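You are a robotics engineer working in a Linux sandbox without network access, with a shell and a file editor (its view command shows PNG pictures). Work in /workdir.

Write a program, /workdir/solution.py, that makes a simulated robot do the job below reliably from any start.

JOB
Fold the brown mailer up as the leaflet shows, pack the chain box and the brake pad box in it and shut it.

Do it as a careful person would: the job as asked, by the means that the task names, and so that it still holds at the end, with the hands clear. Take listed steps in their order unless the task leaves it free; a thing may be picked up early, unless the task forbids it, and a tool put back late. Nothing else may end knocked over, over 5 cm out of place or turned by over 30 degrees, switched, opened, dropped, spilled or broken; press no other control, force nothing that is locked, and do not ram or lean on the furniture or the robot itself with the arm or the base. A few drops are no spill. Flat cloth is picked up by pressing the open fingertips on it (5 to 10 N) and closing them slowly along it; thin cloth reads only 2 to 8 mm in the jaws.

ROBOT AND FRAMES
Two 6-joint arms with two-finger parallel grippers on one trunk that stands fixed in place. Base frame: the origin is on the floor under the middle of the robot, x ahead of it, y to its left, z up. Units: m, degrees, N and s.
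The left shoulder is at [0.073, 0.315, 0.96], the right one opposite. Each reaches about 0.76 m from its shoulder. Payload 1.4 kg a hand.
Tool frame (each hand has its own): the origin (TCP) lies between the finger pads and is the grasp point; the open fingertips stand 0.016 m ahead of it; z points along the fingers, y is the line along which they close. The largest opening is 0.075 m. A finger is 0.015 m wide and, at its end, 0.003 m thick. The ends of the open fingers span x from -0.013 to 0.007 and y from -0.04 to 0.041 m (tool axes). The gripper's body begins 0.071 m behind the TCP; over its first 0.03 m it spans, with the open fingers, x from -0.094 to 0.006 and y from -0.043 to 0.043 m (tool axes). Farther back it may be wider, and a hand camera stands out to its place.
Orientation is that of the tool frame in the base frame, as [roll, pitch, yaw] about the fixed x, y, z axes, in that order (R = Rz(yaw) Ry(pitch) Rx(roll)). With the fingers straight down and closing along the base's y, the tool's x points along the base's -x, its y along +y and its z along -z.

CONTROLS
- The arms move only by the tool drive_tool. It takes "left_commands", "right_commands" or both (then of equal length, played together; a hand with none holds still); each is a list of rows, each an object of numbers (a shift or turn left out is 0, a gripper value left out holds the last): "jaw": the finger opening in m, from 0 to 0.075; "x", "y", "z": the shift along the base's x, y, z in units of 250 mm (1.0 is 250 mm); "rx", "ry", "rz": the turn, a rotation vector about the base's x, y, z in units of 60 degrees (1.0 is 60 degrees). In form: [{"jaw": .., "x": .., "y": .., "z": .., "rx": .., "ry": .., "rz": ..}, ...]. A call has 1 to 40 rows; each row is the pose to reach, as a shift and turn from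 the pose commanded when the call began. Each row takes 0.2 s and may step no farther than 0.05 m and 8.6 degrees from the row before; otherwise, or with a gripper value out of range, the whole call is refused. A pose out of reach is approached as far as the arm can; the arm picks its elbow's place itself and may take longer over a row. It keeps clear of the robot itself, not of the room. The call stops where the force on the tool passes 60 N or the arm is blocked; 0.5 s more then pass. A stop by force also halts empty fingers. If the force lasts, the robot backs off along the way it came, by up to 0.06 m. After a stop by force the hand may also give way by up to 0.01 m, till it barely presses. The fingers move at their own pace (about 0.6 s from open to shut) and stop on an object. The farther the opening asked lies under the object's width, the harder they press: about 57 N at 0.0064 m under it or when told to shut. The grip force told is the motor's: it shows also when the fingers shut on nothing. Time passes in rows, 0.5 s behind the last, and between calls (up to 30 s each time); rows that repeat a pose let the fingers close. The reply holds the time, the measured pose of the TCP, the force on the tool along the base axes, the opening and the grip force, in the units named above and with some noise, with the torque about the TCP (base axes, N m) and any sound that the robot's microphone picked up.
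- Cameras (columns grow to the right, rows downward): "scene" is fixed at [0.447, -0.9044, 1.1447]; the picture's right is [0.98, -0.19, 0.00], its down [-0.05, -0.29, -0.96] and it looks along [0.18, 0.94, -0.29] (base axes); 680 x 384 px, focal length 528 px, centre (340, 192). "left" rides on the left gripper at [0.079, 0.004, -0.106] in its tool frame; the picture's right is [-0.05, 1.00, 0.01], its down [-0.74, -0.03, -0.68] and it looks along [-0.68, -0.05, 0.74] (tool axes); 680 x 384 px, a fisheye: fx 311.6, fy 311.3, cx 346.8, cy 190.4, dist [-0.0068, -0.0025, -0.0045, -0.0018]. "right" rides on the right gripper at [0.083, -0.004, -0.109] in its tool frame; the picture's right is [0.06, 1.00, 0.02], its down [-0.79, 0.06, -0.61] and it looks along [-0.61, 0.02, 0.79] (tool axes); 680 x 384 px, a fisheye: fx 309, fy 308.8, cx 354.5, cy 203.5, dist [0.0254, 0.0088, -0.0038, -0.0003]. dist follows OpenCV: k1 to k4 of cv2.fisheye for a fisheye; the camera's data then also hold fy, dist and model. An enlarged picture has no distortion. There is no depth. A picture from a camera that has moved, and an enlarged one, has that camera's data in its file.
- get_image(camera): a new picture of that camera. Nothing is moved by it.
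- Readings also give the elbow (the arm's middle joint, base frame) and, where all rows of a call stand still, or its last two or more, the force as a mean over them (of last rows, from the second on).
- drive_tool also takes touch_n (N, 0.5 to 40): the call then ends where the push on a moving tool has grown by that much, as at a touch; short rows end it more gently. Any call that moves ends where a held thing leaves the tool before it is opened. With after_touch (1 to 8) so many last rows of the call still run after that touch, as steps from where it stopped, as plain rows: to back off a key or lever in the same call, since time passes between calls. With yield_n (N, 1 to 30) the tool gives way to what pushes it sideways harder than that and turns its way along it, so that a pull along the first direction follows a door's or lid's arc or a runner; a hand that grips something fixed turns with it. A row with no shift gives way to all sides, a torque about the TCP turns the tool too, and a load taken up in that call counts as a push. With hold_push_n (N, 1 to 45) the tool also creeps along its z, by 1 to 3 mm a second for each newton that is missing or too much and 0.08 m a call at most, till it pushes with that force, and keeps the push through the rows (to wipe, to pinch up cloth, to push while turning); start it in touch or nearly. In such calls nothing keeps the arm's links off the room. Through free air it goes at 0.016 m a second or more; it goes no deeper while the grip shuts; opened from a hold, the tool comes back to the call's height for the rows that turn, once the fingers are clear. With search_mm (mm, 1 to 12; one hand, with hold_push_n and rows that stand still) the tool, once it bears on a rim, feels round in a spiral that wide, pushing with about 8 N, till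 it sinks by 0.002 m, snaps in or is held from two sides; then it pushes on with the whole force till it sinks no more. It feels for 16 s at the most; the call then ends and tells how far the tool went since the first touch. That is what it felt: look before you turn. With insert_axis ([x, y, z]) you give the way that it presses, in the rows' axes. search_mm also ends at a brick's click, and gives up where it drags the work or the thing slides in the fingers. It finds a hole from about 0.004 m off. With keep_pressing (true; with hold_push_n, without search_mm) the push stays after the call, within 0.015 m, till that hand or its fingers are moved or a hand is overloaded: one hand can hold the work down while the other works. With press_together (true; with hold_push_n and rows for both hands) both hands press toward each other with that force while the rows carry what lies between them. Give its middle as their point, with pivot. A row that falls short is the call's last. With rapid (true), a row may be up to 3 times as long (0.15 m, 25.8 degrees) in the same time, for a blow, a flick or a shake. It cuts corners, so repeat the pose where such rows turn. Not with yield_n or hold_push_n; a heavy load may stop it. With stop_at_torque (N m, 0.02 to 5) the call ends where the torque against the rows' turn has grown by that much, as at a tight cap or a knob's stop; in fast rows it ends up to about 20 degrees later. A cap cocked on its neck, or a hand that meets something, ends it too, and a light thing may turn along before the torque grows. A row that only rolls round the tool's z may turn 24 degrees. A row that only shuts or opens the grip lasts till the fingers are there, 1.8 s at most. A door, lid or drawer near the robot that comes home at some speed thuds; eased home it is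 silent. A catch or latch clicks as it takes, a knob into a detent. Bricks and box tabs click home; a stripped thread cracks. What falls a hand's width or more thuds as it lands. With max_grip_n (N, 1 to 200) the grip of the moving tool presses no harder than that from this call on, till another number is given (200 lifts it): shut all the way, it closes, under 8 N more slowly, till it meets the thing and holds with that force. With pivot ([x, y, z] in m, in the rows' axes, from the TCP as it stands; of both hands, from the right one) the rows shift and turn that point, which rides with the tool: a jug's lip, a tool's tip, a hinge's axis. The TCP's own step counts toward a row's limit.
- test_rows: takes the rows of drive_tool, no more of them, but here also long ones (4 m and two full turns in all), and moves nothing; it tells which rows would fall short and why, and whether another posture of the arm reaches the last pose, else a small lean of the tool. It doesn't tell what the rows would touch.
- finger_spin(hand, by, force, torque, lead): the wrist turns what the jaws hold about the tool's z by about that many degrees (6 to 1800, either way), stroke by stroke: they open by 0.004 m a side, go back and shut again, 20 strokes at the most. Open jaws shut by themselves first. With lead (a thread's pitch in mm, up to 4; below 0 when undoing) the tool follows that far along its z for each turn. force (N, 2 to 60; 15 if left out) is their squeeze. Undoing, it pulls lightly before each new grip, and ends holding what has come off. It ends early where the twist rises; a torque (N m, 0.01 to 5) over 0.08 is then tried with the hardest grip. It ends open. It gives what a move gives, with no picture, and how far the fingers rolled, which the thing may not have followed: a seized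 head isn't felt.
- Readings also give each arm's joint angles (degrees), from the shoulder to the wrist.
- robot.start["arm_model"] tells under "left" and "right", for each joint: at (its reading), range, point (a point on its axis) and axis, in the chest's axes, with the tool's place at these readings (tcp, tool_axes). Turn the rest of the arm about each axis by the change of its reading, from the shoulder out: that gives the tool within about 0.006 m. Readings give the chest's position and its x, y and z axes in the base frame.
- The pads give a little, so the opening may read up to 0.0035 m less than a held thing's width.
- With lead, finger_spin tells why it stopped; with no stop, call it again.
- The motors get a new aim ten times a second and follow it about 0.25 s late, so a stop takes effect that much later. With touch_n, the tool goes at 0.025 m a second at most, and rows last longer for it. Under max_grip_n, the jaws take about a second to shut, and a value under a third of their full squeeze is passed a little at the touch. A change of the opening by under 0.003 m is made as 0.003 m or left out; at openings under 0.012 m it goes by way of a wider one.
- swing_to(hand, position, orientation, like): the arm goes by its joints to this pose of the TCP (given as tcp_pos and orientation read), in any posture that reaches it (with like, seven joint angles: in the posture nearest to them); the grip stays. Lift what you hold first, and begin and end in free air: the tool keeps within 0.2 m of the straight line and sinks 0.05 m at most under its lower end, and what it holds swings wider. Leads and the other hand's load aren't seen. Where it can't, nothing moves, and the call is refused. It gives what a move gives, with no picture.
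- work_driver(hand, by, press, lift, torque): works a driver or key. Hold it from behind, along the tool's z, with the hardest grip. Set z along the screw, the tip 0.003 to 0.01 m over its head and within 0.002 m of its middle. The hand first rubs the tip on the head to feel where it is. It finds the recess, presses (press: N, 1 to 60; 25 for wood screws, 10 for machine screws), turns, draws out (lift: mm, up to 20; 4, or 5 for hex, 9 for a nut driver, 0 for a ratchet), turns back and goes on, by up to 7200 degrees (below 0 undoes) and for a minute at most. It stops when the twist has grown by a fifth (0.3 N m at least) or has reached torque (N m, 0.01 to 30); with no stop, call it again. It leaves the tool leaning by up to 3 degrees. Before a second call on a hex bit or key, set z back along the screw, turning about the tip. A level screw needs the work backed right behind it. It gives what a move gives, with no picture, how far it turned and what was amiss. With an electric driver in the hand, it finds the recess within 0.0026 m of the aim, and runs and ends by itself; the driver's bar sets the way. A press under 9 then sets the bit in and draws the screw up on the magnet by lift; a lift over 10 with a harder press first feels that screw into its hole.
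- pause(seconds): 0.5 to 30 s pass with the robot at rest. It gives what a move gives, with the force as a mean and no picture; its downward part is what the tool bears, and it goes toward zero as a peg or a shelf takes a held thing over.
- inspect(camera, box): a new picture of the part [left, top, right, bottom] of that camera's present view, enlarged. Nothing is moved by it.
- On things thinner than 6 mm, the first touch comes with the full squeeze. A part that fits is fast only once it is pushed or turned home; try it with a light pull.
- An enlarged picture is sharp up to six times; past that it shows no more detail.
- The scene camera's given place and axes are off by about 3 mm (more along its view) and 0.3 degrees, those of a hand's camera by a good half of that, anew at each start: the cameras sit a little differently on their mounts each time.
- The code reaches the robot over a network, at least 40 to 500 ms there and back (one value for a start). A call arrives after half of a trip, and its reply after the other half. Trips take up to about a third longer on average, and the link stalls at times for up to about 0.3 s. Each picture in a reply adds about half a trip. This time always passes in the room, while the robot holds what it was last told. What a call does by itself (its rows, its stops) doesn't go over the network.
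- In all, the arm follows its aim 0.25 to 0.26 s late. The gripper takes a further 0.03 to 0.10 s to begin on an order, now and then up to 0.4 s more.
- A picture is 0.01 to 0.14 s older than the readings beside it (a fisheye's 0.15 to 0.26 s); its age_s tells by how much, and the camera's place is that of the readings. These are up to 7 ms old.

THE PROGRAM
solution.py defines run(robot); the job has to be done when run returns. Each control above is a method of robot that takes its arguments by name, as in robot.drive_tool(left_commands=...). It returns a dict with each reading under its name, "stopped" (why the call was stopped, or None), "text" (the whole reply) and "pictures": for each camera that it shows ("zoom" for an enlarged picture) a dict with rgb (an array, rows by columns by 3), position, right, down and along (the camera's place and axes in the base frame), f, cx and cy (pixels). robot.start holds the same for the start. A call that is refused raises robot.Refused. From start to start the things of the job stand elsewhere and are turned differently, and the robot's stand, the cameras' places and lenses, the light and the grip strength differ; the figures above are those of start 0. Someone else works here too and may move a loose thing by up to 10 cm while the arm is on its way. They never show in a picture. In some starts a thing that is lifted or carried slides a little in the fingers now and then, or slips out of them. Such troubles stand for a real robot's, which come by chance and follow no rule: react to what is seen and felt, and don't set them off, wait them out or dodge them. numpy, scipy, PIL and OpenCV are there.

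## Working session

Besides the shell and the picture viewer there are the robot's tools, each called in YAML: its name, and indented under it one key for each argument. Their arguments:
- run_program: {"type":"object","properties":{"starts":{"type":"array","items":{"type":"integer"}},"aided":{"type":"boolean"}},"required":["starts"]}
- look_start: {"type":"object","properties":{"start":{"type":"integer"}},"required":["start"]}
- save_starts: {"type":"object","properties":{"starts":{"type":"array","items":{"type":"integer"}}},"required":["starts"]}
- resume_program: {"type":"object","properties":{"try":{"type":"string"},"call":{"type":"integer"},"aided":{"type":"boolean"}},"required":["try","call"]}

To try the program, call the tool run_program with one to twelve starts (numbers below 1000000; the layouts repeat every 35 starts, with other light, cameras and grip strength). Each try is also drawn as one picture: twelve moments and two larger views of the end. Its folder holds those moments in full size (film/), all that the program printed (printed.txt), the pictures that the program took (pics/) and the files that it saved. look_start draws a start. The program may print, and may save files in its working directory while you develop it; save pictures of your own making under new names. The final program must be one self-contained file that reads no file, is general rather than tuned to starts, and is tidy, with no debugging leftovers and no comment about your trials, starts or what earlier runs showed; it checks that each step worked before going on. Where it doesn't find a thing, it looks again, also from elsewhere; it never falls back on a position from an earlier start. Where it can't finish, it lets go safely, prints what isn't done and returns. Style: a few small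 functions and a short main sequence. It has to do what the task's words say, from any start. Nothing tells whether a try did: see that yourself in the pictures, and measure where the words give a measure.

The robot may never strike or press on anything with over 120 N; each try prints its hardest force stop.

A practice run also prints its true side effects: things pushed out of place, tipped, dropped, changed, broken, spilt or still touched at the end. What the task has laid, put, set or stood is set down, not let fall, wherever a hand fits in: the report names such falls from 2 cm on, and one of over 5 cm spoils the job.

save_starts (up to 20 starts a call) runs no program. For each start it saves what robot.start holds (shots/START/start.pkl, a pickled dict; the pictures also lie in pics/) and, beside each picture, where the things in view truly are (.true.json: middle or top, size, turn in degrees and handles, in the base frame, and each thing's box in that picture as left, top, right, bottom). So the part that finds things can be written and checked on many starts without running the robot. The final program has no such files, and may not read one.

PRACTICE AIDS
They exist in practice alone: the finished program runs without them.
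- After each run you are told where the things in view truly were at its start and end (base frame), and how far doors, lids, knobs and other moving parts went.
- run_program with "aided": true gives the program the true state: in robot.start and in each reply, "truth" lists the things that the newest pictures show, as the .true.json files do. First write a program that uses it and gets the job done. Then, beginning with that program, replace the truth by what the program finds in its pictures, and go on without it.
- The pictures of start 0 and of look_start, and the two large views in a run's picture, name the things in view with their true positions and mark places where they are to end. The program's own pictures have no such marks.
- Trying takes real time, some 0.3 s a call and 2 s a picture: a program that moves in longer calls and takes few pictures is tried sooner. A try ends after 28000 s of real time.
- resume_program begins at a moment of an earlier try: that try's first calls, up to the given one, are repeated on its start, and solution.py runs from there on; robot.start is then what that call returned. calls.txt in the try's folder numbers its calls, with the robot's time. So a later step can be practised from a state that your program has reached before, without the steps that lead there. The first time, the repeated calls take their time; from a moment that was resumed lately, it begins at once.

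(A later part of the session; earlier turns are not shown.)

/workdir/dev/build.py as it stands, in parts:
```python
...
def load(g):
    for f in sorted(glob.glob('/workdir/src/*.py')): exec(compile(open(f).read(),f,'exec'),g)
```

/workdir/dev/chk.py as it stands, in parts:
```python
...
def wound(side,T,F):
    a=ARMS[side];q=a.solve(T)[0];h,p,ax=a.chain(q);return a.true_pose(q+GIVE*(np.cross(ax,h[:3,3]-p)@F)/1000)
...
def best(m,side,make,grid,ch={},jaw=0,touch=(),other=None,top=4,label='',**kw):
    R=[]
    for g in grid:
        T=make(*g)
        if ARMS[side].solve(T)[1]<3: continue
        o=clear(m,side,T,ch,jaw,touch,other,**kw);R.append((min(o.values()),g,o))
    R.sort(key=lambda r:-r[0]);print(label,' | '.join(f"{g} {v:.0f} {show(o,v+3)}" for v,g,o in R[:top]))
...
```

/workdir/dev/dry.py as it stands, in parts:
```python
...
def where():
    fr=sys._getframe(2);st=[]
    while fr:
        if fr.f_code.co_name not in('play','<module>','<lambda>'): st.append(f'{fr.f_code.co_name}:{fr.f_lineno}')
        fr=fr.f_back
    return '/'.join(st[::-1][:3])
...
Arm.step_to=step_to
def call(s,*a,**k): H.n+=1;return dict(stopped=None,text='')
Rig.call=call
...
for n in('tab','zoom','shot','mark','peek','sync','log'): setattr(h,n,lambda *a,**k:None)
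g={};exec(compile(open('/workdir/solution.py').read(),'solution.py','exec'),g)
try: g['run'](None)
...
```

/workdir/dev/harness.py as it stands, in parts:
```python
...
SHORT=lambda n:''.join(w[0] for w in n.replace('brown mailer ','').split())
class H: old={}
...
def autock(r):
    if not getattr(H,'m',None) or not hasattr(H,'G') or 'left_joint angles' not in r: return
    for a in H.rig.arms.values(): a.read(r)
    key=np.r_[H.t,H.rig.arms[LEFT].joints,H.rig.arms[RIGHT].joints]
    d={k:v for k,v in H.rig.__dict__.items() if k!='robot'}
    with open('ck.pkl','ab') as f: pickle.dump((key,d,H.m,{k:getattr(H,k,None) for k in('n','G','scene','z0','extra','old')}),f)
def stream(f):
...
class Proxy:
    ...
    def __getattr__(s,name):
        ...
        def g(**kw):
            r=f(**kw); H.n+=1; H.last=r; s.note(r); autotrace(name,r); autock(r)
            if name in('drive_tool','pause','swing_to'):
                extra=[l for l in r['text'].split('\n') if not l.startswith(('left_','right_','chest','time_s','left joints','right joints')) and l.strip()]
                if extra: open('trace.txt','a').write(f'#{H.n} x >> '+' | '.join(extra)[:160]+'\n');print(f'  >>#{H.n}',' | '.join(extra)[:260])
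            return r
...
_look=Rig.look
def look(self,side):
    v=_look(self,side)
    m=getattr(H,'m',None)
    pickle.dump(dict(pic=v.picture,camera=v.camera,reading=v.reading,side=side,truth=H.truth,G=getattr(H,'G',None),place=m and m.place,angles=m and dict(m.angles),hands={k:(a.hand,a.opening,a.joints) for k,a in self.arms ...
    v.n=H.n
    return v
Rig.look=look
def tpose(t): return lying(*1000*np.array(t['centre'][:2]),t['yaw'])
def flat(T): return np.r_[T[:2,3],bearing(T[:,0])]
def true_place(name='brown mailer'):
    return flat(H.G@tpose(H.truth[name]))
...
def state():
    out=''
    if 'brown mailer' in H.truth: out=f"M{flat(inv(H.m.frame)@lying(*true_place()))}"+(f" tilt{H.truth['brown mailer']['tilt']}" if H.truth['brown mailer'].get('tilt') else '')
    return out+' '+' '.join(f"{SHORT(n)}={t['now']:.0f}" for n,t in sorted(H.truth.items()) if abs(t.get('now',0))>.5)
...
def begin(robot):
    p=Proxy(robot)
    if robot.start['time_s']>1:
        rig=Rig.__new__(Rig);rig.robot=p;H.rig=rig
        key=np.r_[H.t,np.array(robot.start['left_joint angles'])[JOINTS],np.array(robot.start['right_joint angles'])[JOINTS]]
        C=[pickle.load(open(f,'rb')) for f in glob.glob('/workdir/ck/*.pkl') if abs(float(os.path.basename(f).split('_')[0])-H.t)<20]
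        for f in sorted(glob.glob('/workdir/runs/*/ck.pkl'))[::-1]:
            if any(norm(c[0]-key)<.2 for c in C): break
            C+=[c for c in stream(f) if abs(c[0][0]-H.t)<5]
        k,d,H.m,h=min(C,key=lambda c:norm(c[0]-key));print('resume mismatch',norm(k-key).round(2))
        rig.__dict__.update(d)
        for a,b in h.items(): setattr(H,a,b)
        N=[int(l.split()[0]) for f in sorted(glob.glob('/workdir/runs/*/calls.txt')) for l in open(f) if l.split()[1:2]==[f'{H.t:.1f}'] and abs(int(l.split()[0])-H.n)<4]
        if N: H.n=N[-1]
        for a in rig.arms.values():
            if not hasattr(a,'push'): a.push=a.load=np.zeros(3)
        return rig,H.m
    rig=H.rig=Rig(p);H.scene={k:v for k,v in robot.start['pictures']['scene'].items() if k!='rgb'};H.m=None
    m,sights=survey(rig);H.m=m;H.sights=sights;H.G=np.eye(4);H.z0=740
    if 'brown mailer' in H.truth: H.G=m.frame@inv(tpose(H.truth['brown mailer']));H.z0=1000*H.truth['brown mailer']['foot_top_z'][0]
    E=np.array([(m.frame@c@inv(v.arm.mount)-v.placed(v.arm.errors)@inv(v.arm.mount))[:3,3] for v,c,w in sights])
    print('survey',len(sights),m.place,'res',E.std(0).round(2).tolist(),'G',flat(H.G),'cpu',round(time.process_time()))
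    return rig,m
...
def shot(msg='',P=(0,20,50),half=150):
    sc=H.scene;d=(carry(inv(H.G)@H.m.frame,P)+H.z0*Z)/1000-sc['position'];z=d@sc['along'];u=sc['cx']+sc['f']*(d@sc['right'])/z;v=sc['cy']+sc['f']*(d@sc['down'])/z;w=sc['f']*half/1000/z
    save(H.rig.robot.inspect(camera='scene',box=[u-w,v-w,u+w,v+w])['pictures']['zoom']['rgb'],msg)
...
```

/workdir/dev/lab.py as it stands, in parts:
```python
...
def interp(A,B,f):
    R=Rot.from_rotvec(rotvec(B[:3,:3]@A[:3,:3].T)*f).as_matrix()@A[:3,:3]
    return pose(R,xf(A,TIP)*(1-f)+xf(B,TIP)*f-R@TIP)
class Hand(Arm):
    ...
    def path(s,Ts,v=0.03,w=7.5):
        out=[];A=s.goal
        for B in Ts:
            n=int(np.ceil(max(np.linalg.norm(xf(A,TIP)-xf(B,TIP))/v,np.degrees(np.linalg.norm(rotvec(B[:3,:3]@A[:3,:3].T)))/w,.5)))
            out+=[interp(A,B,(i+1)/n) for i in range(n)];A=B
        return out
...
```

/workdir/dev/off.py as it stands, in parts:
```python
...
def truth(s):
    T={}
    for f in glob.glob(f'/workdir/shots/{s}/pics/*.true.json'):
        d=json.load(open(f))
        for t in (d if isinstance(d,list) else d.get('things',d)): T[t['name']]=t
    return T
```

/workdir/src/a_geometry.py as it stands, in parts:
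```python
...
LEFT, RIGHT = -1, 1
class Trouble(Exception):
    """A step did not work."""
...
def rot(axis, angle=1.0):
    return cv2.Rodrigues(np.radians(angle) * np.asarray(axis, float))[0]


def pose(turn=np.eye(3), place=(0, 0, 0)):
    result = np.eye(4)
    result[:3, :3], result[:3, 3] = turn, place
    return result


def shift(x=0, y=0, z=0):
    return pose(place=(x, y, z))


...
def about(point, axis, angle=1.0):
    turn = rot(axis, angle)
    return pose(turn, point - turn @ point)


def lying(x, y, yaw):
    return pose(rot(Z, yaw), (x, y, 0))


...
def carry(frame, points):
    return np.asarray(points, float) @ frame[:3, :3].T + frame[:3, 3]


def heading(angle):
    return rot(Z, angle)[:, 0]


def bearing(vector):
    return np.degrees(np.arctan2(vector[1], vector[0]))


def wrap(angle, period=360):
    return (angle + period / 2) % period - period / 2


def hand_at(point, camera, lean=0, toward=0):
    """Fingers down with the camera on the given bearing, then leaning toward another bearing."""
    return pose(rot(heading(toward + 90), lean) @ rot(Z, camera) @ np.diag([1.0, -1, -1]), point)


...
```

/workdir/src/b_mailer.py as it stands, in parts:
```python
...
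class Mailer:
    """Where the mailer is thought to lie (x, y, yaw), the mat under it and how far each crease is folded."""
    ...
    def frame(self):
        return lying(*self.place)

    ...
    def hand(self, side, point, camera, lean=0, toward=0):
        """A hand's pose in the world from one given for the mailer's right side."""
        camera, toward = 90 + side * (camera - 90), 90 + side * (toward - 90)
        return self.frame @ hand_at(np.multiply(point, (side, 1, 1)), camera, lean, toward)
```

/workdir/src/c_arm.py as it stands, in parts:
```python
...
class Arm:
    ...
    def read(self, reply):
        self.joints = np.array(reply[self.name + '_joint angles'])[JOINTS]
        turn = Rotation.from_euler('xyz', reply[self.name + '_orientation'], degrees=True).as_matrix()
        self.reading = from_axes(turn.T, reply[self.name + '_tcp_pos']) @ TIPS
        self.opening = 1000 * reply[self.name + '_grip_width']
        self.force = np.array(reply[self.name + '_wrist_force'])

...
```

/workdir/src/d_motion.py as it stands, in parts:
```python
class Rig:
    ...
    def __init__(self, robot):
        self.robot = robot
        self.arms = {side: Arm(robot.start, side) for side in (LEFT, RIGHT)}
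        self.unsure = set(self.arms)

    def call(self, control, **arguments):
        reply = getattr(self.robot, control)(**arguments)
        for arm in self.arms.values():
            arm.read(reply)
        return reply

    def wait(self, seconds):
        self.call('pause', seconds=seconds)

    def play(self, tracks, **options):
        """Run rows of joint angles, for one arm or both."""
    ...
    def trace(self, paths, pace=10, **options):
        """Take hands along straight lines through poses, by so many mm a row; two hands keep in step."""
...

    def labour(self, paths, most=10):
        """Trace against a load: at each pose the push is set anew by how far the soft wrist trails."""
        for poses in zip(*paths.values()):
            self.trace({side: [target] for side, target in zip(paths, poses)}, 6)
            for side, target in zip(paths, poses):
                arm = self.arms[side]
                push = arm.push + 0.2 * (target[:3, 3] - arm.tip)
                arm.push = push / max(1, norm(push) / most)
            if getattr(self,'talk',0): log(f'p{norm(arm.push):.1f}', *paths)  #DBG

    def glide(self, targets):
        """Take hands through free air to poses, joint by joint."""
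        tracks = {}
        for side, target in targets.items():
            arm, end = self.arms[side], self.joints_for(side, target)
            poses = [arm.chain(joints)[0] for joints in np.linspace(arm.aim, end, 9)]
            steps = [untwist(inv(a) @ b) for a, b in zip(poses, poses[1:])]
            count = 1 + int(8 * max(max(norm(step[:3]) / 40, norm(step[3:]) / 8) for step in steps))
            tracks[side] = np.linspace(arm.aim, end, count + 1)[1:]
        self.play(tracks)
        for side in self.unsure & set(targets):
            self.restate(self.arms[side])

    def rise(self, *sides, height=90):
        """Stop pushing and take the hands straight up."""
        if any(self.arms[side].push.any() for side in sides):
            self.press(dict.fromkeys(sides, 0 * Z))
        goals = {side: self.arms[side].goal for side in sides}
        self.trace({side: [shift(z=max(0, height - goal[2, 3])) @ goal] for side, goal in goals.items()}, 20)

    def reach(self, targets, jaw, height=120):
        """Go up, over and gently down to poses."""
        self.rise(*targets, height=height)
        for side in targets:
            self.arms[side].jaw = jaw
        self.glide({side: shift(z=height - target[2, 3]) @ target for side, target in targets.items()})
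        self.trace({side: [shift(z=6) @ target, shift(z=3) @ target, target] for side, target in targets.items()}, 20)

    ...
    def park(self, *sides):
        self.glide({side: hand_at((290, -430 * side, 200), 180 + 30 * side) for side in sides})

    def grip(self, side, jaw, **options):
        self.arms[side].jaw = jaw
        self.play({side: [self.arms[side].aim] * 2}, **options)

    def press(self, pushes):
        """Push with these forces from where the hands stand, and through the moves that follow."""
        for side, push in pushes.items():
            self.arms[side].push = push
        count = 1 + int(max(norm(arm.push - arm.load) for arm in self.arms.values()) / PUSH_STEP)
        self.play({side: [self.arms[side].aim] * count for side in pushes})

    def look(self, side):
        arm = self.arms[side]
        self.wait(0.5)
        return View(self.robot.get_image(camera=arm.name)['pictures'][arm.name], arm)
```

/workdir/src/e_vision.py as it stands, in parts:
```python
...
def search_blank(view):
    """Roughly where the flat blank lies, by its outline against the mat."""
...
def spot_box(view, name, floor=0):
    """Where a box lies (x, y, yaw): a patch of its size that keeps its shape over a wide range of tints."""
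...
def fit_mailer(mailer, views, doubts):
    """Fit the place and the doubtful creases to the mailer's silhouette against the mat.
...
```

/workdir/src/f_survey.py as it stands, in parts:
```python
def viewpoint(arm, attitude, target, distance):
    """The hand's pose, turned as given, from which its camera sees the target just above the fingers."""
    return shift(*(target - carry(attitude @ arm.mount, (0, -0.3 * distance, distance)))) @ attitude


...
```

```bash
cd /workdir; mkdir -p old; cp -r src old/src_067; python - <<'E'
s=open('src/a_geometry.py').read()
open('src/a_geometry.py','w').write(s)
s=open('src/d_motion.py').read()
s=s.replace("""        self.unsure = set(self.arms)
""","""        self.unsure, self.at_work, self.clicks = set(self.arms), set(), 0
""")
s=s.replace("""            arm.read(reply)
        return reply""","""            arm.read(reply)
        self.clicks += sum(line.count('click') for line in re.findall(r'heard.*', reply['text']))
        return reply""")
s=s.replace("""            if getattr(self,'talk',0): log(f'p{norm(arm.push):.1f}', *paths)  #DBG
""","")
s=s.replace("""    def grip(self, side, jaw, **options):
        self.arms[side].jaw = jaw
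        self.play({side: [self.arms[side].aim] * 2}, **options)""","""    def grip(self, side, jaw, force=200):
        self.arms[side].jaw = jaw
        self.play({side: [self.arms[side].aim] * 2}, max_grip_n=force)""")
open('src/d_motion.py','w').write(s)
E
cat > src/g_around.py <<'E'
# ---------------------------------------------------------------- moving about the mailer

def finger(mailer, side, point, out, toward_robot, jaw=0):
    """A hand that closes along the mailer's x and leans outward, with its outer fingertip at the point."""
    return mailer.hand(side, point, -90, out) @ pose(rot(Y, -toward_robot), (0, side * jaw / 2, 0))


def tongs(mailer, side, point, out, toward_robot=0):
    """A hand that leans outward and closes across the mailer's x, turned about that toward the robot."""
    turn = about(np.multiply(point, (side, 1, 1)), X, toward_robot)
    return mailer.frame @ turn @ inv(mailer.frame) @ mailer.hand(side, point, 0, out)


def way_out(mailer, side, hand, height):
    """From a pose up, outward and to a place beside the mailer where a hand can turn freely."""
    x, y, z = carry(inv(mailer.frame), hand[:3, 3])
    z = max(z, height)
    stops = (x, y, z), (side * max(side * x, 160), y, z), (185 * side, -15, 130)
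    return [pose(hand[:3, :3], point) for point in carry(mailer.frame, stops)]


def withdraw(rig, mailer, side, height=90):
    if rig.arms[side].load.any():
        rig.press({side: 0 * Z})
    if side in rig.at_work:
        rig.trace({side: way_out(mailer, side, rig.arms[side].goal, height)}, 25)
        rig.at_work.remove(side)


def approach(rig, mailer, side, target, jaw, height=90):
    withdraw(rig, mailer, side)
    *way, beside = way_out(mailer, side, target, height)
    rig.arms[side].jaw = jaw
    rig.glide({side: beside})
    rig.at_work.add(side)
    rig.trace({side: way[::-1] + [shift(z=up) @ target for up in (6, 3, 0)]}, 20)


def observe(rig, mailer, side, expected={}, middle=(50, 20, 30)):
    """See where the mailer lies and how its loose creases stand; expected holds those that were just worked."""
    arm, views = rig.arms[side], []
    doubts = {**{name: 4 for name, angle in mailer.angles.items() if angle % 90}, **dict.fromkeys(expected, 15)}
    withdraw(rig, mailer, side)
    arm.jaw = 75
    for camera in (-10, -50, -90):
        rig.glide({side: viewpoint(arm, mailer.hand(side, 0 * Z, camera, 12, camera),
                                   carry(mailer.frame, np.multiply(middle, (side, 1, 1))), 330)})
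        views.append(rig.look(side))
        for shifts in ([0], [60 * heading(angle) for angle in range(0, 360, 45)]):
            fits = [fit_mailer(Mailer(mailer.place + move, mailer.mat, {**mailer.angles, **angles}), views, doubts)
                    for move in shifts for angles in (expected, {})]
            fitted, amiss = min(fits, key=lambda fit: fit[1])
            if amiss < 0.03:
                mailer.place, mailer.angles = fitted.place, fitted.angles
                return
    raise Trouble('the mailer does not look as it should')


def press_on(rig, mailer, side, spot, jaw):
    approach(rig, mailer, side, spot, jaw)
    rig.press({side: -28 * Z})


def hold_down(rig, mailer, side, y=0):
    """Press the floor on the mat, and see with the other hand that the mailer is still where it was."""
    for _ in range(4):
        spot = tongs(mailer, side, (30, y, CARD + 0.5), 32, 12)
        if rig.arms[side].push.any() and norm(rig.arms[side].goal - spot) < 9:
            return
        withdraw(rig, mailer, -side)
        press_on(rig, mailer, side, spot, 0)
        observe(rig, mailer, -side)
    raise Trouble('the mailer does not stay under the hand')


def hold_wall(rig, mailer, side):
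    """Pinch a finished side wall and press it on the mat."""
    approach(rig, mailer, side, finger(mailer, side, (89.5, -22, 48), 0, 38), 40)
    rig.grip(side, 0, 25)
    if not 5 < rig.arms[side].opening < 16:
        raise Trouble('a side wall was missed')
    rig.press({side: -15 * Z})


def free_wall(rig, mailer, side):
    rig.press({side: 0 * Z})
    rig.grip(side, 30)
    withdraw(rig, mailer, side)


E
cat > src/h_boxes.py <<'E'
# ---------------------------------------------------------------- making room, packing

def mat_front(mailer, y):
    corners = mailer.mat[np.argsort(mailer.mat[:, 0])[:2]]
    return np.polyval(np.polyfit(corners[:, 1], corners[:, 0], 1), y)


def reaching(arm, point, distances, leans):
    """A hand with its camera toward its shoulder, leaning the more the farther it reaches."""
    way = (arm.points[0] - point)[:2]
    return hand_at(point, bearing(way), np.interp(norm(way), distances, leans), bearing(way))


def find_box(rig, mailer, name):
    """Look for a box on one side of the mailer, then on the other."""
    for side in (LEFT, RIGHT) if name == CHAIN else (RIGHT, LEFT):
        arm = rig.arms[side]
        arm.jaw = 75
        for depth, y in ((130, 340), (40, 260), (220, 260), (200, 440), (40, 440)):
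            spot = np.array([max(300, mat_front(mailer, -side * y) + depth), -side * y, 0])
            rig.glide({side: viewpoint(arm, reaching(arm, spot, (220, 560), (-15, 12)), spot, 360)})
            place = spot_box(rig.look(side), name)
            if place is not None:
                return place
        rig.park(side)
    raise Trouble('the %s is not to be seen' % name)


def box_grasp(arm, place):
    home = bearing(arm.points[0][:2] - place[:2]) + 15 * arm.side
    camera = home + wrap(place[2] - home, 180)
    return hand_at((*place[:2], 4), camera, 25, camera)


def holds_box(arm, name):
    if abs(arm.opening - BOX_SIZE[name][1]) > 12:
        raise Trouble('the %s is not in the hand' % name)


def take_box(rig, name, place):
    """Look at a box once more from close by and pick it up; returns the side of the hand that has it."""
    side = LEFT if place[1] > 0 else RIGHT
    arm = rig.arms[side]
    rig.park(-side)
    arm.jaw = 75
    rig.glide({side: viewpoint(arm, box_grasp(arm, place) @ pose(rot(Y, 22)), np.r_[place[:2], 18], 270)})
    place = spot_box(rig.look(side), name)
    if place is None:
        raise Trouble('the %s is no longer there' % name)
    rig.trace({side: [shift(z=up) @ box_grasp(arm, place) for up in (40, 30, 4, 0)]}, 20)
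    rig.grip(side, 0, 20)
    rig.rise(side, height=22)
    holds_box(arm, name)
    return side


def clear_box(rig, mailer, name):
    """Stand a box well to the side, unless it lies there."""
    place = find_box(rig, mailer, name)
    if abs(place[1]) < 275 + BOX_SIZE[name][0] / 2:
        side = take_box(rig, name, place)
        y = -side * (300 + BOX_SIZE[name][0] / 2)
        spot = hand_at((max(340, mat_front(mailer, y) + 80), y, 4), -90 * side, 25, -90 * side)
        rig.reach({side: spot}, 0, 35)
        rig.grip(side, 75)
        rig.rise(side, height=120)
        place = find_box(rig, mailer, name)
    return abs(place[1]) >= 275 + BOX_SIZE[name][0] / 2


def square_blank(rig, mailer):
    """Slide the blank square before the robot, with a fingertip in each of two opposite nooks of its outline."""
    def amiss():
        return np.r_[max(418, mat_front(mailer, 0) + 45) - mailer.place[0], -mailer.place[1], wrap(-90 - mailer.place[2])]

    def at(side, part, gap=4):
        nook = side * np.array([139.4 + gap, np.copysign(55.3 + gap, move[2]), 0])
        return reaching(rig.arms[side], carry(lying(*mailer.place + part * move), nook), (380, 540), (13, 50))

    rig.park(LEFT)
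    observe_flat(rig, mailer)
    move = amiss()
    if (abs(move) > (9, 12, 3)).any():
        rig.reach({side: at(side, 0, 10) for side in rig.arms}, 0, 60)
        rig.press(dict.fromkeys(rig.arms, -2 * Z))
        rig.trace({side: [at(side, part) for part in np.linspace(0, 1, 9)] for side in rig.arms}, 6)
        rig.rise(LEFT, RIGHT, height=120)
        mailer.place = mailer.place + move
        return False
    return True


def observe_flat(rig, mailer):
    arm, middle = rig.arms[RIGHT], carry(mailer.frame, (0, 50, 0))
    arm.jaw = 75
    rig.glide({RIGHT: viewpoint(arm, reaching(arm, middle, (300, 700), (0, 30)), middle, 350)})
    view = rig.look(RIGHT)
    fits = [fit_mailer(Mailer(place, mailer.mat), [view], {}) for place in (mailer.place, search_blank(view))]
    mailer.place = min(fits, key=lambda fit: fit[1])[0].place


def pack_box(rig, mailer, name, floor):
    """Set a box down in the tray, at the given height, and see that it lies there."""
    side = take_box(rig, name, find_box(rig, mailer, name))
    arm = rig.arms[side]
    observe(rig, mailer, -side)
    rig.park(-side)
    rig.rise(side, height=110)
    approach(rig, mailer, side, tongs(mailer, side, (0, 12, floor + 12), 22, 14), 0, 100)
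    rig.grip(side, max(arm.opening, 50) + 12)
    withdraw(rig, mailer, side)
    rig.glide({side: viewpoint(arm, mailer.hand(side, 0 * Z, -10, -3, -10), carry(mailer.frame, (0, 0, floor)), 400)})
    place = spot_box(rig.look(side), name, floor)
    return place is not None and norm((place - mailer.place)[:2]) < 40


E
cat > src/i_walls.py <<'E'
# ---------------------------------------------------------------- the front and back walls

def behind_wall(mailer, wall, angle, x, radius, under):
    return mailer.spot(wall, (x, (54 + radius) * PANELS[wall][2][1], -under), {FLOOR: 0, wall: angle})


def lift_wing(rig, mailer, side):
    """Push a finger's pad against a wing's edge and bend it up, so that a finger fits under it."""
    def edge(angle, gap=0):
        return finger(mailer, side, mailer.spot(WING[RIGHT], (135.4 + gap, 175, -0.5), {WING[RIGHT]: angle}), 10, 25, 40)

    approach(rig, mailer, side, edge(0, 4), 40)
    rig.trace({side: [edge(0)]}, 1.5)
    rig.press({side: mailer.frame[:3, :3] @ (-6 * side, 0, -2)})
    rig.trace({side: [edge(angle) for angle in range(10, 51, 10)]}, 2)
    rig.trace({side: [edge(40), edge(30)]}, 4)
    rig.press({side: 0 * Z})
    rig.trace({side: [edge(25, 15)]})


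def bend_back(rig, mailer, side):
    """Slide one finger in under a wing and bend the back wall part way up by the lid."""
    hold_down(rig, mailer, -side, 30)
    lift_wing(rig, mailer, side)
    rig.arms[side].jaw = 72
    rig.trace({side: [finger(mailer, side, point, 64, 25, 72) for point in ((165, 172, 30), (142, 172, 5), (92, 166, 5))]})
    arc = [finger(mailer, side, behind_wall(mailer, BACK, angle, x, 108, under), lean, slant, 72)
           for angle, x, under, lean, slant in ((4, 80, 0, 66, 25), (8, 66, 5, 68, 25), (16, 60, 7, 72, 20),
                                                (30, 60, 9, 76, 15), (45, 60, 10, 76, 15), (60, 60, 10, 76, 15),
                                                (22, 60, 9, 72, 20), (22, 175, 9, 72, 20))]
    rig.labour(side, arc[:6], 8)
    rig.ease(side, arc[4:2:-1] + arc[6:])
    observe(rig, mailer, side, {BACK: 23, WING[side]: 15}, (50, 60, 30))
    return mailer.angles[BACK] > 15


def tip_up(rig, mailer, side):
    """Press the bent-up lid down on the mat: the blank rocks over, and the front wall stands clear of the mat."""
    arc = [finger(mailer, side, behind_wall(mailer, BACK, angle, 122, 112, -3), 0, 25, 72) for angle in (45, 35, 20, 10, 0)]
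    withdraw(rig, mailer, -side)
    approach(rig, mailer, side, arc[0], 72, 130)
    rig.trace({side: arc}, 6)
    rig.wait(2)
    observe(rig, mailer, side, {FLOOR: mailer.angles[BACK]})
    if mailer.angles[FLOOR] < 10:
        raise Trouble('the blank did not rock over')


def raise_front(rig, mailer, side):
    """Crease the front wall far past upright and hold it there, as the card springs back."""
    if mailer.angles[FRONT] < 20:
        tip_up(rig, mailer, side)
    arc = [mailer.hand(side, behind_wall(mailer, FRONT, angle, 45, 50, np.interp(angle, (10, 30, 90), (5, 12, 3))),
                       0, 42, np.interp(angle, (50, 130), (-65, -25)))
           for angle in (10, 25, 40, 55, 70, 85, 100, 115, 130, 143, 148, 148)]
    approach(rig, mailer, side, shift(*20 * Z - 18 * mailer.frame[:3, 1]) @ arc[0], 0, 130)
    rig.trace({side: arc[:1]})
    press_on(rig, mailer, -side, tongs(mailer, -side, (-10, 38, CARD + 0.5), 35), 26)
    mailer.angles[FLOOR] = 0
    rig.labour(side, arc, 10)
    rig.wait(20)
    rig.ease(side, arc[:3:-1])
    observe(rig, mailer, side, {FRONT: 85}, (50, 0, 30))
    return mailer.angles[FRONT] > 76


def raise_back(rig, mailer, side):
    """Crease the back wall likewise; half way, the holding hand makes room for the lid."""
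    def at(angle, x=None):
        radius, under = np.interp(angle, (115, 143), (105, 70)), np.interp(angle, (45, 90, 140), (14, 10, 5))
        point = behind_wall(mailer, BACK, angle, x or np.interp(angle, (85, 130), (60, 30)), radius, under)
        lean, slant = np.interp(angle, (18, 40, 85, 130), (66, 72, 72, 55)), np.interp(angle, (20, 70), (25, 12))
        return finger(mailer, side, point, lean, slant)

    arc = [at(angle) for angle in (18, 28, 40, 55, 70, 85, 100, 115, 130, 143, 149, 149)]
    hold_down(rig, mailer, -side)
    approach(rig, mailer, side, at(18, 165), 0)
    rig.labour(side, arc[:6], 8)
    rig.ease(side, arc[4:0:-1])
    mailer.angles[BACK] = 45
    press_on(rig, mailer, -side, tongs(mailer, -side, (200, 0, CARD + 0.5), 35), 75)
    rig.labour(side, arc[2:], 10)
    rig.wait(20)
    rig.ease(side, arc[:2:-1] + [at(55, 175)])
    observe(rig, mailer, side, {BACK: 85})
    return mailer.angles[BACK] > 76


E
cat > src/j_sides.py <<'E'
# ---------------------------------------------------------------- the ears and the side walls

def fold_ear(rig, mailer, side, ear):
    def at(angle, out=0):
        flat_point = 129, way * np.interp(angle, (10, 60, 145), (66, 73, 64)), np.interp(angle, (0, 70), (-6, -4))
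        point = mailer.spot(ear[RIGHT], flat_point, {ear[RIGHT]: angle, wall: np.interp(angle, (0, 30), (84, 88))})
        if wall == BACK:
            return mailer.hand(side, point + out * X, -90, 53, np.interp(angle, (-15, 35, 145), (-10, -45, -60)))
        return mailer.hand(side, point + out * X, 0, 44, np.interp(angle, (0, 100), (-45, 0)))

    wall, way = (BACK, 1) if ear is BACK_EAR else (FRONT, -1)
    hold_down(rig, mailer, -side)
    approach(rig, mailer, side, at(-15, 30), 0)
    rig.labour(side, [at(angle) for angle in (-15, 10, 35, 60, 85, 110, 130, 146)], 5)
    rig.wait(12)
    rig.ease(side, [at(125), at(105), at(85), at(50), at(35, 45)])
    observe(rig, mailer, side, {ear[side]: 82}, (50, 30 - 40 * way, 30))
    return mailer.angles[ear[side]] > 55


def square_walls(rig, mailer, side):
    """Push the front wall upright again, and the back wall by its lid, pinching the wing flat with that."""
    def wing(x, angle):
        return tongs(mailer, side, behind_wall(mailer, BACK, angle, x, 125, -1.5), 68)

    hold_down(rig, mailer, -side)
    if mailer.angles[FRONT] != 90:
        push = [mailer.hand(side, (75, y, 45), 0, 44, -45) for y in (-85, -57, -85)]
        approach(rig, mailer, side, push[0], 0)
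        rig.trace({side: push[1:2]}, 4)
        rig.trace({side: push[2:]}, 4)
    approach(rig, mailer, side, wing(62, 86), 75)
    rig.grip(side, 0)
    rig.trace({side: [wing(62, 90)]}, 3)
    rig.grip(side, 60)
    rig.trace({side: [wing(165, 88)]}, 20)


def lift_strip(rig, mailer, side):
    """Push a finger's pad against a side strip's end and bend the inner wall up."""
    def at(x, z, lean):
        return finger(mailer, side, (x, 0, z), lean, 14, 40)

    hold_down(rig, mailer, -side)
    approach(rig, mailer, side, at(228, -0.5, 10), 40)
    rig.trace({side: [at(223.4, -0.5, 10)]}, 1.5)
    rig.press({side: mailer.frame[:3, :3] @ (-6 * side, 0, -2)})
    rig.trace({side: [at(222, 15, 10), at(217, 30, 12)]}, 2)
    rig.arms[side].push = mailer.frame[:3, :3] @ (-4 * side, 0, 0)
    rig.trace({side: [at(208, 40, 25), at(187, 48, 38), at(176, 54, 38)]}, 3)
    rig.ease(side, [at(245, 25, 38)])
    observe(rig, mailer, side, {INNER[side]: 35}, (130, 0, 0))
    return mailer.angles[INNER[side]] > 18


def roll_in(rig, mailer, side):
    """Raise the outer wall from under the strip's end; one finger then holds it while the other rolls the rest in."""
    def under(outer, bent, x, lean, jaw):
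        point = mailer.spot(INNER[RIGHT], (x, -10, -4), {OUTER[RIGHT]: outer, RIM[RIGHT]: 12, INNER[RIGHT]: bent})
        return jaw, finger(mailer, side, point, lean, 25, -jaw)

    def astride(z, lean, jaw):
        return jaw, finger(mailer, side, (96, -10, z), lean, 25, jaw)

    approach(rig, mailer, side, finger(mailer, side, (240, -10, 8), 50, 22), 0)
    rig.trace({side: [finger(mailer, side, (198, -10, 8), 50, 22)]})
    for jaw, target in (under(10, 30, 185, 52, 0), under(30, 33, 180, 55, 0), under(55, 38, 178, 58, 14),
                        under(75, 40, 178, 60, 24), astride(52, 60, 35), astride(52, 45, 35), astride(52, 30, 35),
                        astride(52, 15, 35), astride(51, 0, 35), astride(44, 0, 29), astride(36, 0, 23), astride(28, 0, 16)):
        rig.arms[side].jaw = jaw
        rig.labour(side, [target], 8)
    rig.arms[side].push = 0 * Z
    rig.grip(side, 0, 20)


def seat_tabs(rig, mailer, side):
    """Wipe down the inner wall, pressing it outward, for its tabs to click into the floor's slots."""
    def at(x, z):
        return finger(mailer, side, (x, -12, z), -8, 25, -30)

    rig.arms[side].jaw = 30
    rig.trace({side: [at(84, 26)]}, 3, max_grip_n=200)
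    rig.trace({side: [at(80, 50)]}, 5)
    rig.press({side: 10 * side * mailer.frame[:3, 0]})
    rig.trace({side: [at(84, 38), at(84, 15)]}, 3)
    rig.press({side: 0 * Z})
    rig.trace({side: [at(78, 15)]})


def lock_side(rig, mailer, side):
    hold_down(rig, mailer, -side)
    rig.clicks = 0
    roll_in(rig, mailer, side)
    for _ in range(3):
        if rig.clicks < 2:
            seat_tabs(rig, mailer, side)
    withdraw(rig, mailer, side)
    if rig.clicks >= 2:
        mailer.angles.update(dict.fromkeys((FRONT, BACK, *(part[side] for part in (FRONT_EAR, BACK_EAR, OUTER, RIM, INNER))), 90))
        observe(rig, mailer, side)
    return rig.clicks >= 2


E
cat > src/k_lid.py <<'E'
# ---------------------------------------------------------------- shutting the lid

def fold_wing(rig, mailer, side):
    """Swing a wing round with one fingertip; the other finger comes to back the lid."""
    def at(angle):
        tip = mailer.spot(WING[RIGHT], (122, 178, -2), {BACK: 89, LID: 0, WING[RIGHT]: angle})
        rig.arms[side].jaw = jaw = 58 - tip[1] if angle > 90 else 43
        return tongs(mailer, side, tip + jaw / 2 * Y, 62)

    observe(rig, mailer, side)
    hold_wall(rig, mailer, -side)
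    approach(rig, mailer, side, at(-15), 43)
    for angle in (15, 40, 65, 90, 110, 125, 140, 152, 162):
        rig.labour(side, [at(angle)], 6)
    rig.wait(12)
    for jaw in (35, 55, 75):
        rig.arms[side].jaw = jaw
        rig.ease(side, [tongs(mailer, side, (50, 60 - jaw / 2, 125), 62)], 4)
    withdraw(rig, mailer, side)
    free_wall(rig, mailer, -side)
    observe(rig, mailer, side, {WING[side]: 93}, (60, 30, 110))
    return mailer.angles[WING[side]] > 80


def fold_flap(rig, mailer, side):
    """Pinch the tuck flap and turn it about its crease."""
    def at(lid, flap, y=231):
        return tongs(mailer, side, mailer.spot(FLAP, (20, y, 1.5), {BACK: 89, LID: lid, FLAP: flap}), 45, lid + flap)

    approach(rig, mailer, side, at(0, 0), 50)
    rig.grip(side, 0, 25)
    rig.press({side: -8 * Z})
    rig.trace({side: [at(0, 30), at(-6, 60), at(-15, 91)]}, 3)
    rig.wait(20)
    rig.trace({side: [at(-8, 75), at(-2, 52)]}, 3)
    rig.press({side: 0 * Z})
    rig.grip(side, 20)
    rig.trace({side: [at(0, 50, 295)]})
    observe(rig, mailer, side, {LID: -1, FLAP: 51}, (60, 30, 130))
    return mailer.angles[FLAP] > 42


def tuck_flap(rig, mailer, side):
    """With one finger on the flap and one on the lid, bend the flap on and bring it in behind the front wall."""
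    arc = [tongs(mailer, side, mailer.spot(FLAP, (25, 264, -3), {LID: lid, FLAP: flap}) + 25 * Y, 45)
           for lid, flap in ((0, 25), (0, 48), (6, 55), (8, 65), (8, 77), (8, 90), (8, 102))]
    approach(rig, mailer, side, arc[0], 50)
    rig.labour(side, arc[1:], 6)
    for lid in (18, 30, 40, 50, 58, 66):
        angles = {LID: lid, FLAP: 108}
        front, back = mailer.spot(FLAP, (25, 260, -1), angles), mailer.spot(LID, (25, 186, -1), angles)
        rig.arms[side].jaw = norm(back - front)
        rig.labour(side, [tongs(mailer, side, (front + back) / 2, 45, bearing((back - front)[1:]))], 4)
    mailer.angles.update({LID: 64, FLAP: 108})


def shut_lid(rig, mailer, side):
    """One hand tucks the flap in; the other takes the lid over and presses it home."""
    tuck_flap(rig, mailer, side)
    arc = [tongs(mailer, -side, mailer.spot(LID, (55, 200, -3), {LID: angle}), 50) for angle in (45, 60, 68, 75, 82, 90)]
    approach(rig, mailer, -side, arc[0], 0, 110)
    rig.labour(-side, arc[1:4], 6)
    rig.arms[side].jaw += 10
    rig.ease(side, [rig.arms[side].goal @ shift(0, -5 * side, -40)], 4)
    withdraw(rig, mailer, side, 130)
    rig.labour(-side, arc[4:])
    rig.press({-side: -8 * Z})
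    rig.wait(10)
    withdraw(rig, mailer, -side)
    rig.wait(5)
    observe(rig, mailer, side, {LID: 91, FLAP: 88})
    return mailer.angles[LID] > 85


E
cat > src/l_main.py <<'E'
# ---------------------------------------------------------------- the job

STEPS = [
    ('moving the chain box aside', clear_box, CHAIN),
    ('moving the brake pad box aside', clear_box, PADS),
    ('laying the blank square', square_blank),
    ('bending the back wall', bend_back, RIGHT),
    ('raising the front wall', raise_front, RIGHT),
    ('raising the back wall', raise_back, RIGHT),
    *(('folding the ' + ear[side], fold_ear, side, ear) for side in (RIGHT, LEFT) for ear in (BACK_EAR, FRONT_EAR)),
    *((doing + INNER[side], step, side) for side in (LEFT, RIGHT)
      for doing, step in (('squaring', square_walls), ('lifting the ', lift_strip), ('locking the ', lock_side))),
    ('packing the chain box', pack_box, CHAIN, CARD),
    ('packing the brake pad box', pack_box, PADS, CARD + BOX_SIZE[CHAIN][2]),
    *(('folding the ' + WING[side], fold_wing, side) for side in (LEFT, RIGHT)),
    ('folding the tuck flap', fold_flap, RIGHT),
    ('shutting the lid', shut_lid, RIGHT),
]
E
rm src/g_walls.py src/h_sides.py src/i_lid.py
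python - <<'E'
s=open('/workdir/src/d_motion.py').read()
a=s.index("    def labour(");b=s.index("    def glide(")
s=s[:a]+'''    def labour(self, side, path, most=10):
        """Trace against a load: at each pose the push is set anew by how far the soft wrist trails."""
        arm = self.arms[side]
        for target in path:
            self.trace({side: [target]}, 6)
            push = arm.push + 0.2 * (target[:3, 3] - arm.tip)
            arm.push = push / max(1, norm(push) / most)

    def ease(self, side, path, pace=10):
        """Trace while the push dies away."""
        self.arms[side].push = 0 * Z
        self.trace({side: path}, pace)

'''+s[b:]
open('/workdir/src/d_motion.py','w').write(s)
E
cat dev/build.py dev/chk.py | head -80; grep -h heard runs/058*/printed.txt
```

```text
import glob
def source(): return ''.join(open(f).read() for f in sorted(glob.glob('/workdir/src/*.py')))
def load(g):
    for f in sorted(glob.glob('/workdir/src/*.py')): exec(compile(open(f).read(),f,'exec'),g)
from off import *
np.set_printoptions(precision=0)
SHORT=lambda n:''.join(w[0] for w in n.split()) if n!='floor' else 'fl'
s0=pickle.load(open('/workdir/shots/0/start.pkl','rb'));ARMS={k:Arm(s0,k) for k in (LEFT,RIGHT)}
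def box(P,lo,hi):
    d=np.maximum(np.stack(lo,-1)-P,P-np.stack(hi,-1));return norm(np.maximum(d,0),axis=-1)+np.minimum(d.max(-1),0)
def hand_sdf(P,jaw):
    """P in tip frame; returns dict part->distance"""
    x,y,h=P[:,0],abs(P[:,1]),-P[:,2];Q=np.c_[x,y,h];o=np.ones(len(P))
    t=np.interp(h,[0,28,66,80],[2.5,6.7,21,21]);x0=np.interp(h,[0,62,75],[-5.5,-56,-89]);x1=np.interp(h,[0,80],[5.5,11])
    D={'fing':box(Q,[x0,o*jaw/2,0*o],[x1,jaw/2+t,80*o]),'body':box(Q,[-95.5,-50,80],[5,43,115])}
    d=np.c_[np.hypot(x+45.5,y)-31,abs(h-170)-55];D['wrist']=norm(np.maximum(d,0),axis=1)+np.minimum(d.max(1),0)
    D['cam']=np.minimum(box(Q,[-20,-9,128],[85,6,140]),norm(Q-(88,0,132),axis=1)-24)
    return D
_g=np.stack(np.meshgrid(np.arange(-230,231,3.),np.arange(-120,280,3.)),-1).reshape(-1,2)
PTS={}
for n,p in PANELS.items():
    e=np.vstack([a+r*np.linspace(0,1,40)[:,None] for a,r,_ in zip(*sides_of(p[3]))]);q=np.vstack([_g[outside(p[3],_g)<0],e]);PTS[n]=np.c_[q,np.full(len(q),1.5)]
def hand_pts(jaw): return np.array([(x,y*sg,-h) for sg in(1,-1) for x,y,h in[(11,jaw/2+21,66),(-56,jaw/2+21,62),(-89,jaw/2+21,75),(-95,43,80),(5,43,80),(88,20,132),(110,0,132),(88,0,110),(-45,31,220),(-76,0,220)]])
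def check(m,side,T,ch={},jaw=0,label='',thr=10):
    q,mg=ARMS[side].solve(T);F=m.folds(ch);o=[]
    for n,P in PTS.items():
        Q=carry(inv(T)@m.frame@F[n],P);D=hand_sdf(Q,jaw);k=min(D,key=lambda k:D[k].min());d=D[k].min()-1.5
        if d<thr: o.append(f'{SHORT(n)}:{k}{d:.0f}'+(f'@{-Q[D[k].argmin(),2]:.0f}' if k=='fing' else ''))
    low=carry(T,hand_pts(jaw));pts=ARMS[side].chain(q)[1]
    print(f'{label:8s} m{mg:4.0f} q{q} low{low[:,2].min():4.0f} j4z{pts[3,2]-740:4.0f} x{low[:,0].min():4.0f}',*o)
_c=np.stack(np.meshgrid(np.arange(-100,116,5.),np.arange(-55,56,5.),-np.arange(78,230,5.)),-1).reshape(-1,3)
_D=hand_sdf(_c,0);BODY=_c[np.minimum(np.minimum(_D['body'],_D['wrist']),_D['cam'])<1]
def wound(side,T,F):
    a=ARMS[side];q=a.solve(T)[0];h,p,ax=a.chain(q);return a.true_pose(q+GIVE*(np.cross(ax,h[:3,3]-p)@F)/1000)
def gap(A,B):
    D=hand_sdf(carry(inv(A)@B,BODY),0);return min(D[k].min() for k in('body','wrist','cam'))
def cyl(P,a,b,r):
    u=(b-a)/norm(b-a);t=(P-(a+b)/2)@u;d=np.c_[norm(P-(a+b)/2-t[:,None]*u,axis=1)-r,abs(t)-norm(b-a)/2];return norm(np.maximum(d,0),axis=1)+np.minimum(d.max(1),0)
def arm_sdf(side,T,q,W,jaw):
    a=ARMS[side];h,p,ax=a.chain(q+a.slack(q,a.errors));p=carry(T@inv(h),p);c=carry(T,(-45.5,0,-182.3));u=(p[4]-c)/norm(p[4]-c)
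    D=hand_sdf(carry(inv(T),W),jaw);D['j5']=cyl(W,c+30*u,c+100*u,32);D['fore']=np.minimum(cyl(W,p[2],p[3],38),norm(W-p[3],axis=1)-45)
    return D,c+85*u
def clear(m,side,T,ch={},jaw=0,touch=(),other=None,step=3,hmin=35):
    q,mg=ARMS[side].solve(T);F=m.folds(ch);o={'lim':mg,'J3':q[2]-55}
    names=np.concatenate([[n]*len(P[::step]) for n,P in PTS.items()]);W=np.vstack([carry(m.frame@F[n],P[::step]) for n,P in PTS.items()])
    D,j5=arm_sdf(side,T,q,W,jaw);h=-carry(inv(T),W)[:,2]
    D['fing']=np.where(np.isin(names,touch)&(h<hmin),99,D['fing']+8*np.isin(names,touch))
    for k,d in D.items(): o[SHORT(names[d.argmin()])+':'+k]=d.min()-1.5
    P=carry(T,np.vstack([hand_pts(jaw),BODY[::11]]));o['mat']=min(P[:,2].min(),j5[2]-35);o['plat']=np.maximum(P[:,0]-172,P[:,2]-118).min()
    if other is not None: o['arms']=gap(T,other)-45
    return o
def show(o,thr=14): return ' '.join(f'{k}{v:.0f}' for k,v in sorted(o.items(),key=lambda e:e[1]) if v<thr)
def best(m,side,make,grid,ch={},jaw=0,touch=(),other=None,top=4,label='',**kw):
    R=[]
    for g in grid:
        T=make(*g)
        if ARMS[side].solve(T)[1]<3: continue
        o=clear(m,side,T,ch,jaw,touch,other,**kw);R.append((min(o.values()),g,o))
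    R.sort(key=lambda r:-r[0]);print(label,' | '.join(f"{g} {v:.0f} {show(o,v+3)}" for v,g,o in R[:top]))
BODY=BODY[::3]
  >>#321 heard: click, click
```

```bash
cd /workdir; python - <<'E'
s=open('dev/harness.py').read()
s=s.replace("for k in('n','G','scene','z0','extra','old')","for k in('n','G','scene','z0','extra','old','step')")
s=s.replace("k,d,H.m,h=min(C,key","k,d,H.m,h=min(C[::-1],key")
a=s.index("def look(self,side)");b=s.index("def tpose")
s=s[:a]+'''def look(self,side):
    v=_look(self,side);v.n=H.n
    m=getattr(H,'m',None)
    pickle.dump(dict(pic=v.picture,arm=v.arm,truth=H.truth,old=dict(H.old),G=getattr(H,'G',None),m=m,ask=getattr(H,'ask',None),step=getattr(H,'step',-1),by=sys._getframe(1).f_code.co_name),open(f'v{H.n:04d}.pkl','wb'))
    return v
Rig.look=look
'''+s[b:]
s=s.replace(""";print(f'  >>#{H.n}',' | '.join(extra)[:260])""",""";note(f'  >>#{H.n} '+' | '.join(extra)[:200])""")
s=s.replace("    print('survey',len","    note('survey',len")
s+='''
def note(*a):
    with open('log.txt','a') as f: print(*a,file=f)
def true_angle(n): return H.truth.get('brown mailer '+n,{}).get('now',H.old.get(SHORT(n),0)) if n!=FLOOR else H.old.get('tilt',0)
_observe=observe
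def observe(rig,m,side,expected={},*a,**k):
    H.ask=(H.n,expected);n0=H.n;err=''
    try: _observe(rig,m,side,expected,*a,**k)
    except Trouble as e:
        if not H.cheat: note('  observe failed');raise
        err='FAILED';m.angles.update(expected)
    if 'brown mailer' in H.truth:
        loose=[n for n,v in m.angles.items() if v%90 or n in expected]
        note(f'  #{H.n} see{(m.place-true_place()).round(1)}',*[f'{SHORT(n)}={m.angles[n]:.0f}/{true_angle(n):.0f}' for n in loose],err)
        if H.cheat:
            if not true_angle(FLOOR): m.place=true_place()
            for n in loose: m.angles[n]=true_angle(n)+1e-3
def go(robot,until=99,cheat=False,tries=1,first=None):
    rig,m=begin(robot);H.cheat=cheat
    for i in range(first if first is not None else getattr(H,'step',None) or 0,min(until,len(STEPS))):
        what,step,*args=STEPS[i];H.step=i;autock(H.last);note(f'S{i} @{H.n} {what}')
        for k in range(max(tries,4*(step is square_blank))):
            try: ok=step(rig,m,*args)
            except Trouble as e: ok=False;note('  trouble',e);break
            if ok is None or ok: ok=True;break
            note(f'  not done @{H.n}',m.place,state())
        if not ok: print(f'FAILED S{i} {what} @{H.n}');shot();return
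    H.step=i+1;autock(H.last);print(f'reached S{i+1} @{H.n}')
'''
open('dev/harness.py','w').write(s)
s=open('dev/dry.py').read()
s=s.replace("def call(s,*a,**k): H.n+=1;","def call(s,*a,**k): H.n+=1;s.clicks+=2*(sys._getframe(3).f_code.co_name=='seat_tabs');")
s=s.replace("g={};exec","""Rig.look=lambda s,side:None
h.fit_mailer=lambda m,*a:(m,0);h.holds_box=h.autock=h.note=lambda *a:None;h.search_blank=lambda v:H.m.place;H.last=None
BOX=eval(os.environ.get('BOX','((400,380,80),(400,-350,90))'))
h.spot_box=lambda v,name,floor=0:H.m.place if floor else np.array(BOX[name!=CHAIN],float)
for k,v in dict(at_work=set(),clicks=0).items(): rig.__dict__.setdefault(k,v)
if not hasattr(H.m,'mat'): H.m.mat=np.array([(280,-300),(280,300),(780,300),(780,-300.)])
H.step=hh.get('step');H.held=8
g={};exec""")
s=s.replace("not in('play','<module>','<lambda>')","not in('play','<module>','<lambda>','run','go')")
open('dev/dry.py','w').write(s)
E
cat > solution.py <<'E'
import sys;sys.path.insert(0,'/workdir/dev')
from harness import *
def run(robot): go(robot,cheat=True)
E
python dev/dry.py 66 "(418,0,-90)"
```

```text
FAILED S16 packing the chain box @330
clear_box:59/find_box:21/glide:84 left limit -6
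clear_box:59/find_box:21/glide:84 right limit -4
square_blank:80/park:111/glide:84 left limit -3
square_blank:81/observe_flat:96/glide:84 right limit 0
bend_back:24/lift_wing:12/approach:36 right J3 -4
bend_back:24/lift_wing:15/trace:60 right J3 -2
bend_back:24/lift_wing:16/trace:60 right J3 -1
raise_front:52/tip_up:41/approach:36 right J3 -5
raise_front:52/tip_up:42/trace:60 right J3 -7
raise_front:52/tip_up:44/observe:128 right J3 -17
raise_front:52/tip_up:44/observe:128 right rw:fing -11
raise_front:58/press_on:60/approach:36 left fl:fing -9
raise_front:60/labour:66/trace:60 right arms -1
raise_front:62/ease:73/trace:60 right arms -1
raise_back:76/hold_down:71/press_on:60 left fw:body -5
raise_back:76/hold_down:71/press_on:61 left fw:body -5
raise_back:78/labour:66/trace:60 right rw:body -6
raise_back:81/press_on:60/approach:31 left fw:body -5
raise_back:82/labour:66/trace:60 right rw:body -18
fold_ear:12/hold_down:71/press_on:60 left fw:body -5
fold_ear:12/hold_down:71/press_on:61 left fw:body -5
fold_ear:14/labour:66/trace:60 right rw:body -2
fold_ear:17/observe:128/observe:46 right J3 -2
fold_ear:12/hold_down:70/withdraw:24 left fw:body -5
fold_ear:12/hold_down:71/press_on:60 right fw:body -5
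fold_ear:12/hold_down:71/press_on:61 right fw:body -5
fold_ear:17/observe:128/observe:46 left J3 -12
fold_ear:17/observe:128/observe:46 left limit -3
square_walls:26/hold_down:70/withdraw:24 right fw:body -10
square_walls:26/hold_down:70/withdraw:24 right tf:j5 -10
square_walls:26/hold_down:70/withdraw:26 right tf:j5 -9
square_walls:26/hold_down:71/press_on:60 left tf:j5 -10
square_walls:26/hold_down:71/press_on:60 left liw:fing -3
square_walls:26/hold_down:71/press_on:60 left fw:body -8
square_walls:26/hold_down:71/press_on:61 left fw:body -8
square_walls:26/hold_down:71/press_on:61 left tf:j5 -9
lock_side:93/roll_in:71/labour:66 right rw:body -8
lock_side:93/roll_in:71/labour:66 right tf:j5 -3
lock_side:93/roll_in:73/grip:115 right rw:body -6
lock_side:93/roll_in:73/grip:115 right tf:j5 -3
lock_side:96/seat_tabs:82/trace:60 right rw:body -7
lock_side:96/seat_tabs:82/trace:60 right tf:j5 -3
lock_side:96/seat_tabs:83/trace:60 right rw:body -3
lock_side:96/seat_tabs:83/trace:60 right tf:j5 -2
lock_side:96/seat_tabs:85/trace:60 right rw:body -6
lock_side:96/seat_tabs:85/trace:60 right tf:j5 -3
lock_side:96/seat_tabs:86/press:122 right rw:body -5
lock_side:96/seat_tabs:86/press:122 right tf:j5 -2
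lock_side:96/seat_tabs:87/trace:60 right rw:body -4
lock_side:96/seat_tabs:87/trace:60 right tf:j5 -3
pack_box:104/find_box:21/glide:84 left liw:fing -13
pack_box:104/find_box:21/glide:84 left tf:j5 -23
pack_box:104/find_box:21/glide:84 left lw:fing -17
pack_box:104/find_box:21/glide:84 left l:body -25
pack_box:104/find_box:21/glide:84 left limit -6
pack_box:104/take_box:46/glide:84 left limit -4
pack_box:109/approach:36/trace:60 left tf:j5 -10
pack_box:110/grip:115/rows:91 left tf:j5 -10
pack_box:111/withdraw:26/trace:60 left l:fing -2
pack_box:111/withdraw:26/trace:60 left tf:j5 -3
pack_box:111/withdraw:26/trace:60 left lw:fing -1
calls 330
```

```bash
cd /workdir/dev; cat > t.py <<'E'
from chk import *
import itertools
d=pickle.load(open(max(glob.glob('/workdir/ck/*_66_*.pkl'),key=os.path.getmtime),'rb'))[1];ARMS.update(d['arms'])
m=Mailer((418,0,-90))
for side in(LEFT,RIGHT):
  for name,extra in(('ears',{}),('wall',{OUTER[side]:90,RIM[side]:90,INNER[side]:90})):
    ch={FRONT:90,BACK:90,LID:2,WING[side]:15,FRONT_EAR[side]:88,BACK_EAR[side]:88,**extra}
    other=wound(-side,finger(m,-side,(84,-12,15),-8,25,-30),-10*side*m.frame[:3,0])
    best(m,side,lambda x,y,c,l,t:m.hand(side,(x,y,3.5),c,l,t),list(itertools.product((20,40,55),(-10,0,15),(0,-20,-45),(20,27,34),(0,-20,-40))),ch,0,(FLOOR,),other,4,f'{side} {name}',step=7)
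E
time python t.py
```

```text
-1 ears (55, -10, 0, 20, -40) 3 tf:j53 lfe:fing6 fw:body6 | (20, -10, 0, 34, -20) 1 fw:body1 tf:j52 arms2 | (40, 0, 0, 27, -40) 1 fw:body1 arms2 | (55, -10, -20, 27, -40) -0 fw:fing-0
-1 wall (20, -10, 0, 34, -20) 1 fw:body1 tf:j52 arms2 | (40, 0, 0, 27, -40) 1 fw:body1 arms2 | (55, -10, 0, 20, -40) 1 liw:fing1 tf:j53 | (40, -10, 0, 27, -40) -0 fw:fing-0 arms2
1 ears (55, -10, 0, 20, -40) 3 tf:j53 rfe:fing6 | (40, 0, -20, 34, -40) 2 fw:body2 fw:fing4 | (20, -10, 0, 34, -20) 2 fw:body2 arms2 tf:j52 | (40, 0, 0, 27, -40) 2 arms2 fw:body4
1 wall (20, -10, 0, 34, -20) 2 fw:body2 arms2 tf:j52 | (40, 0, 0, 27, -40) 2 arms2 fw:body4 | (55, -10, 0, 20, -40) 1 rwt:fing1 tf:j53 | (40, -10, 0, 27, -40) 1 fw:fing1 arms2
real	0m4.971s
user	0m5.108s
sys	0m0.059s
```

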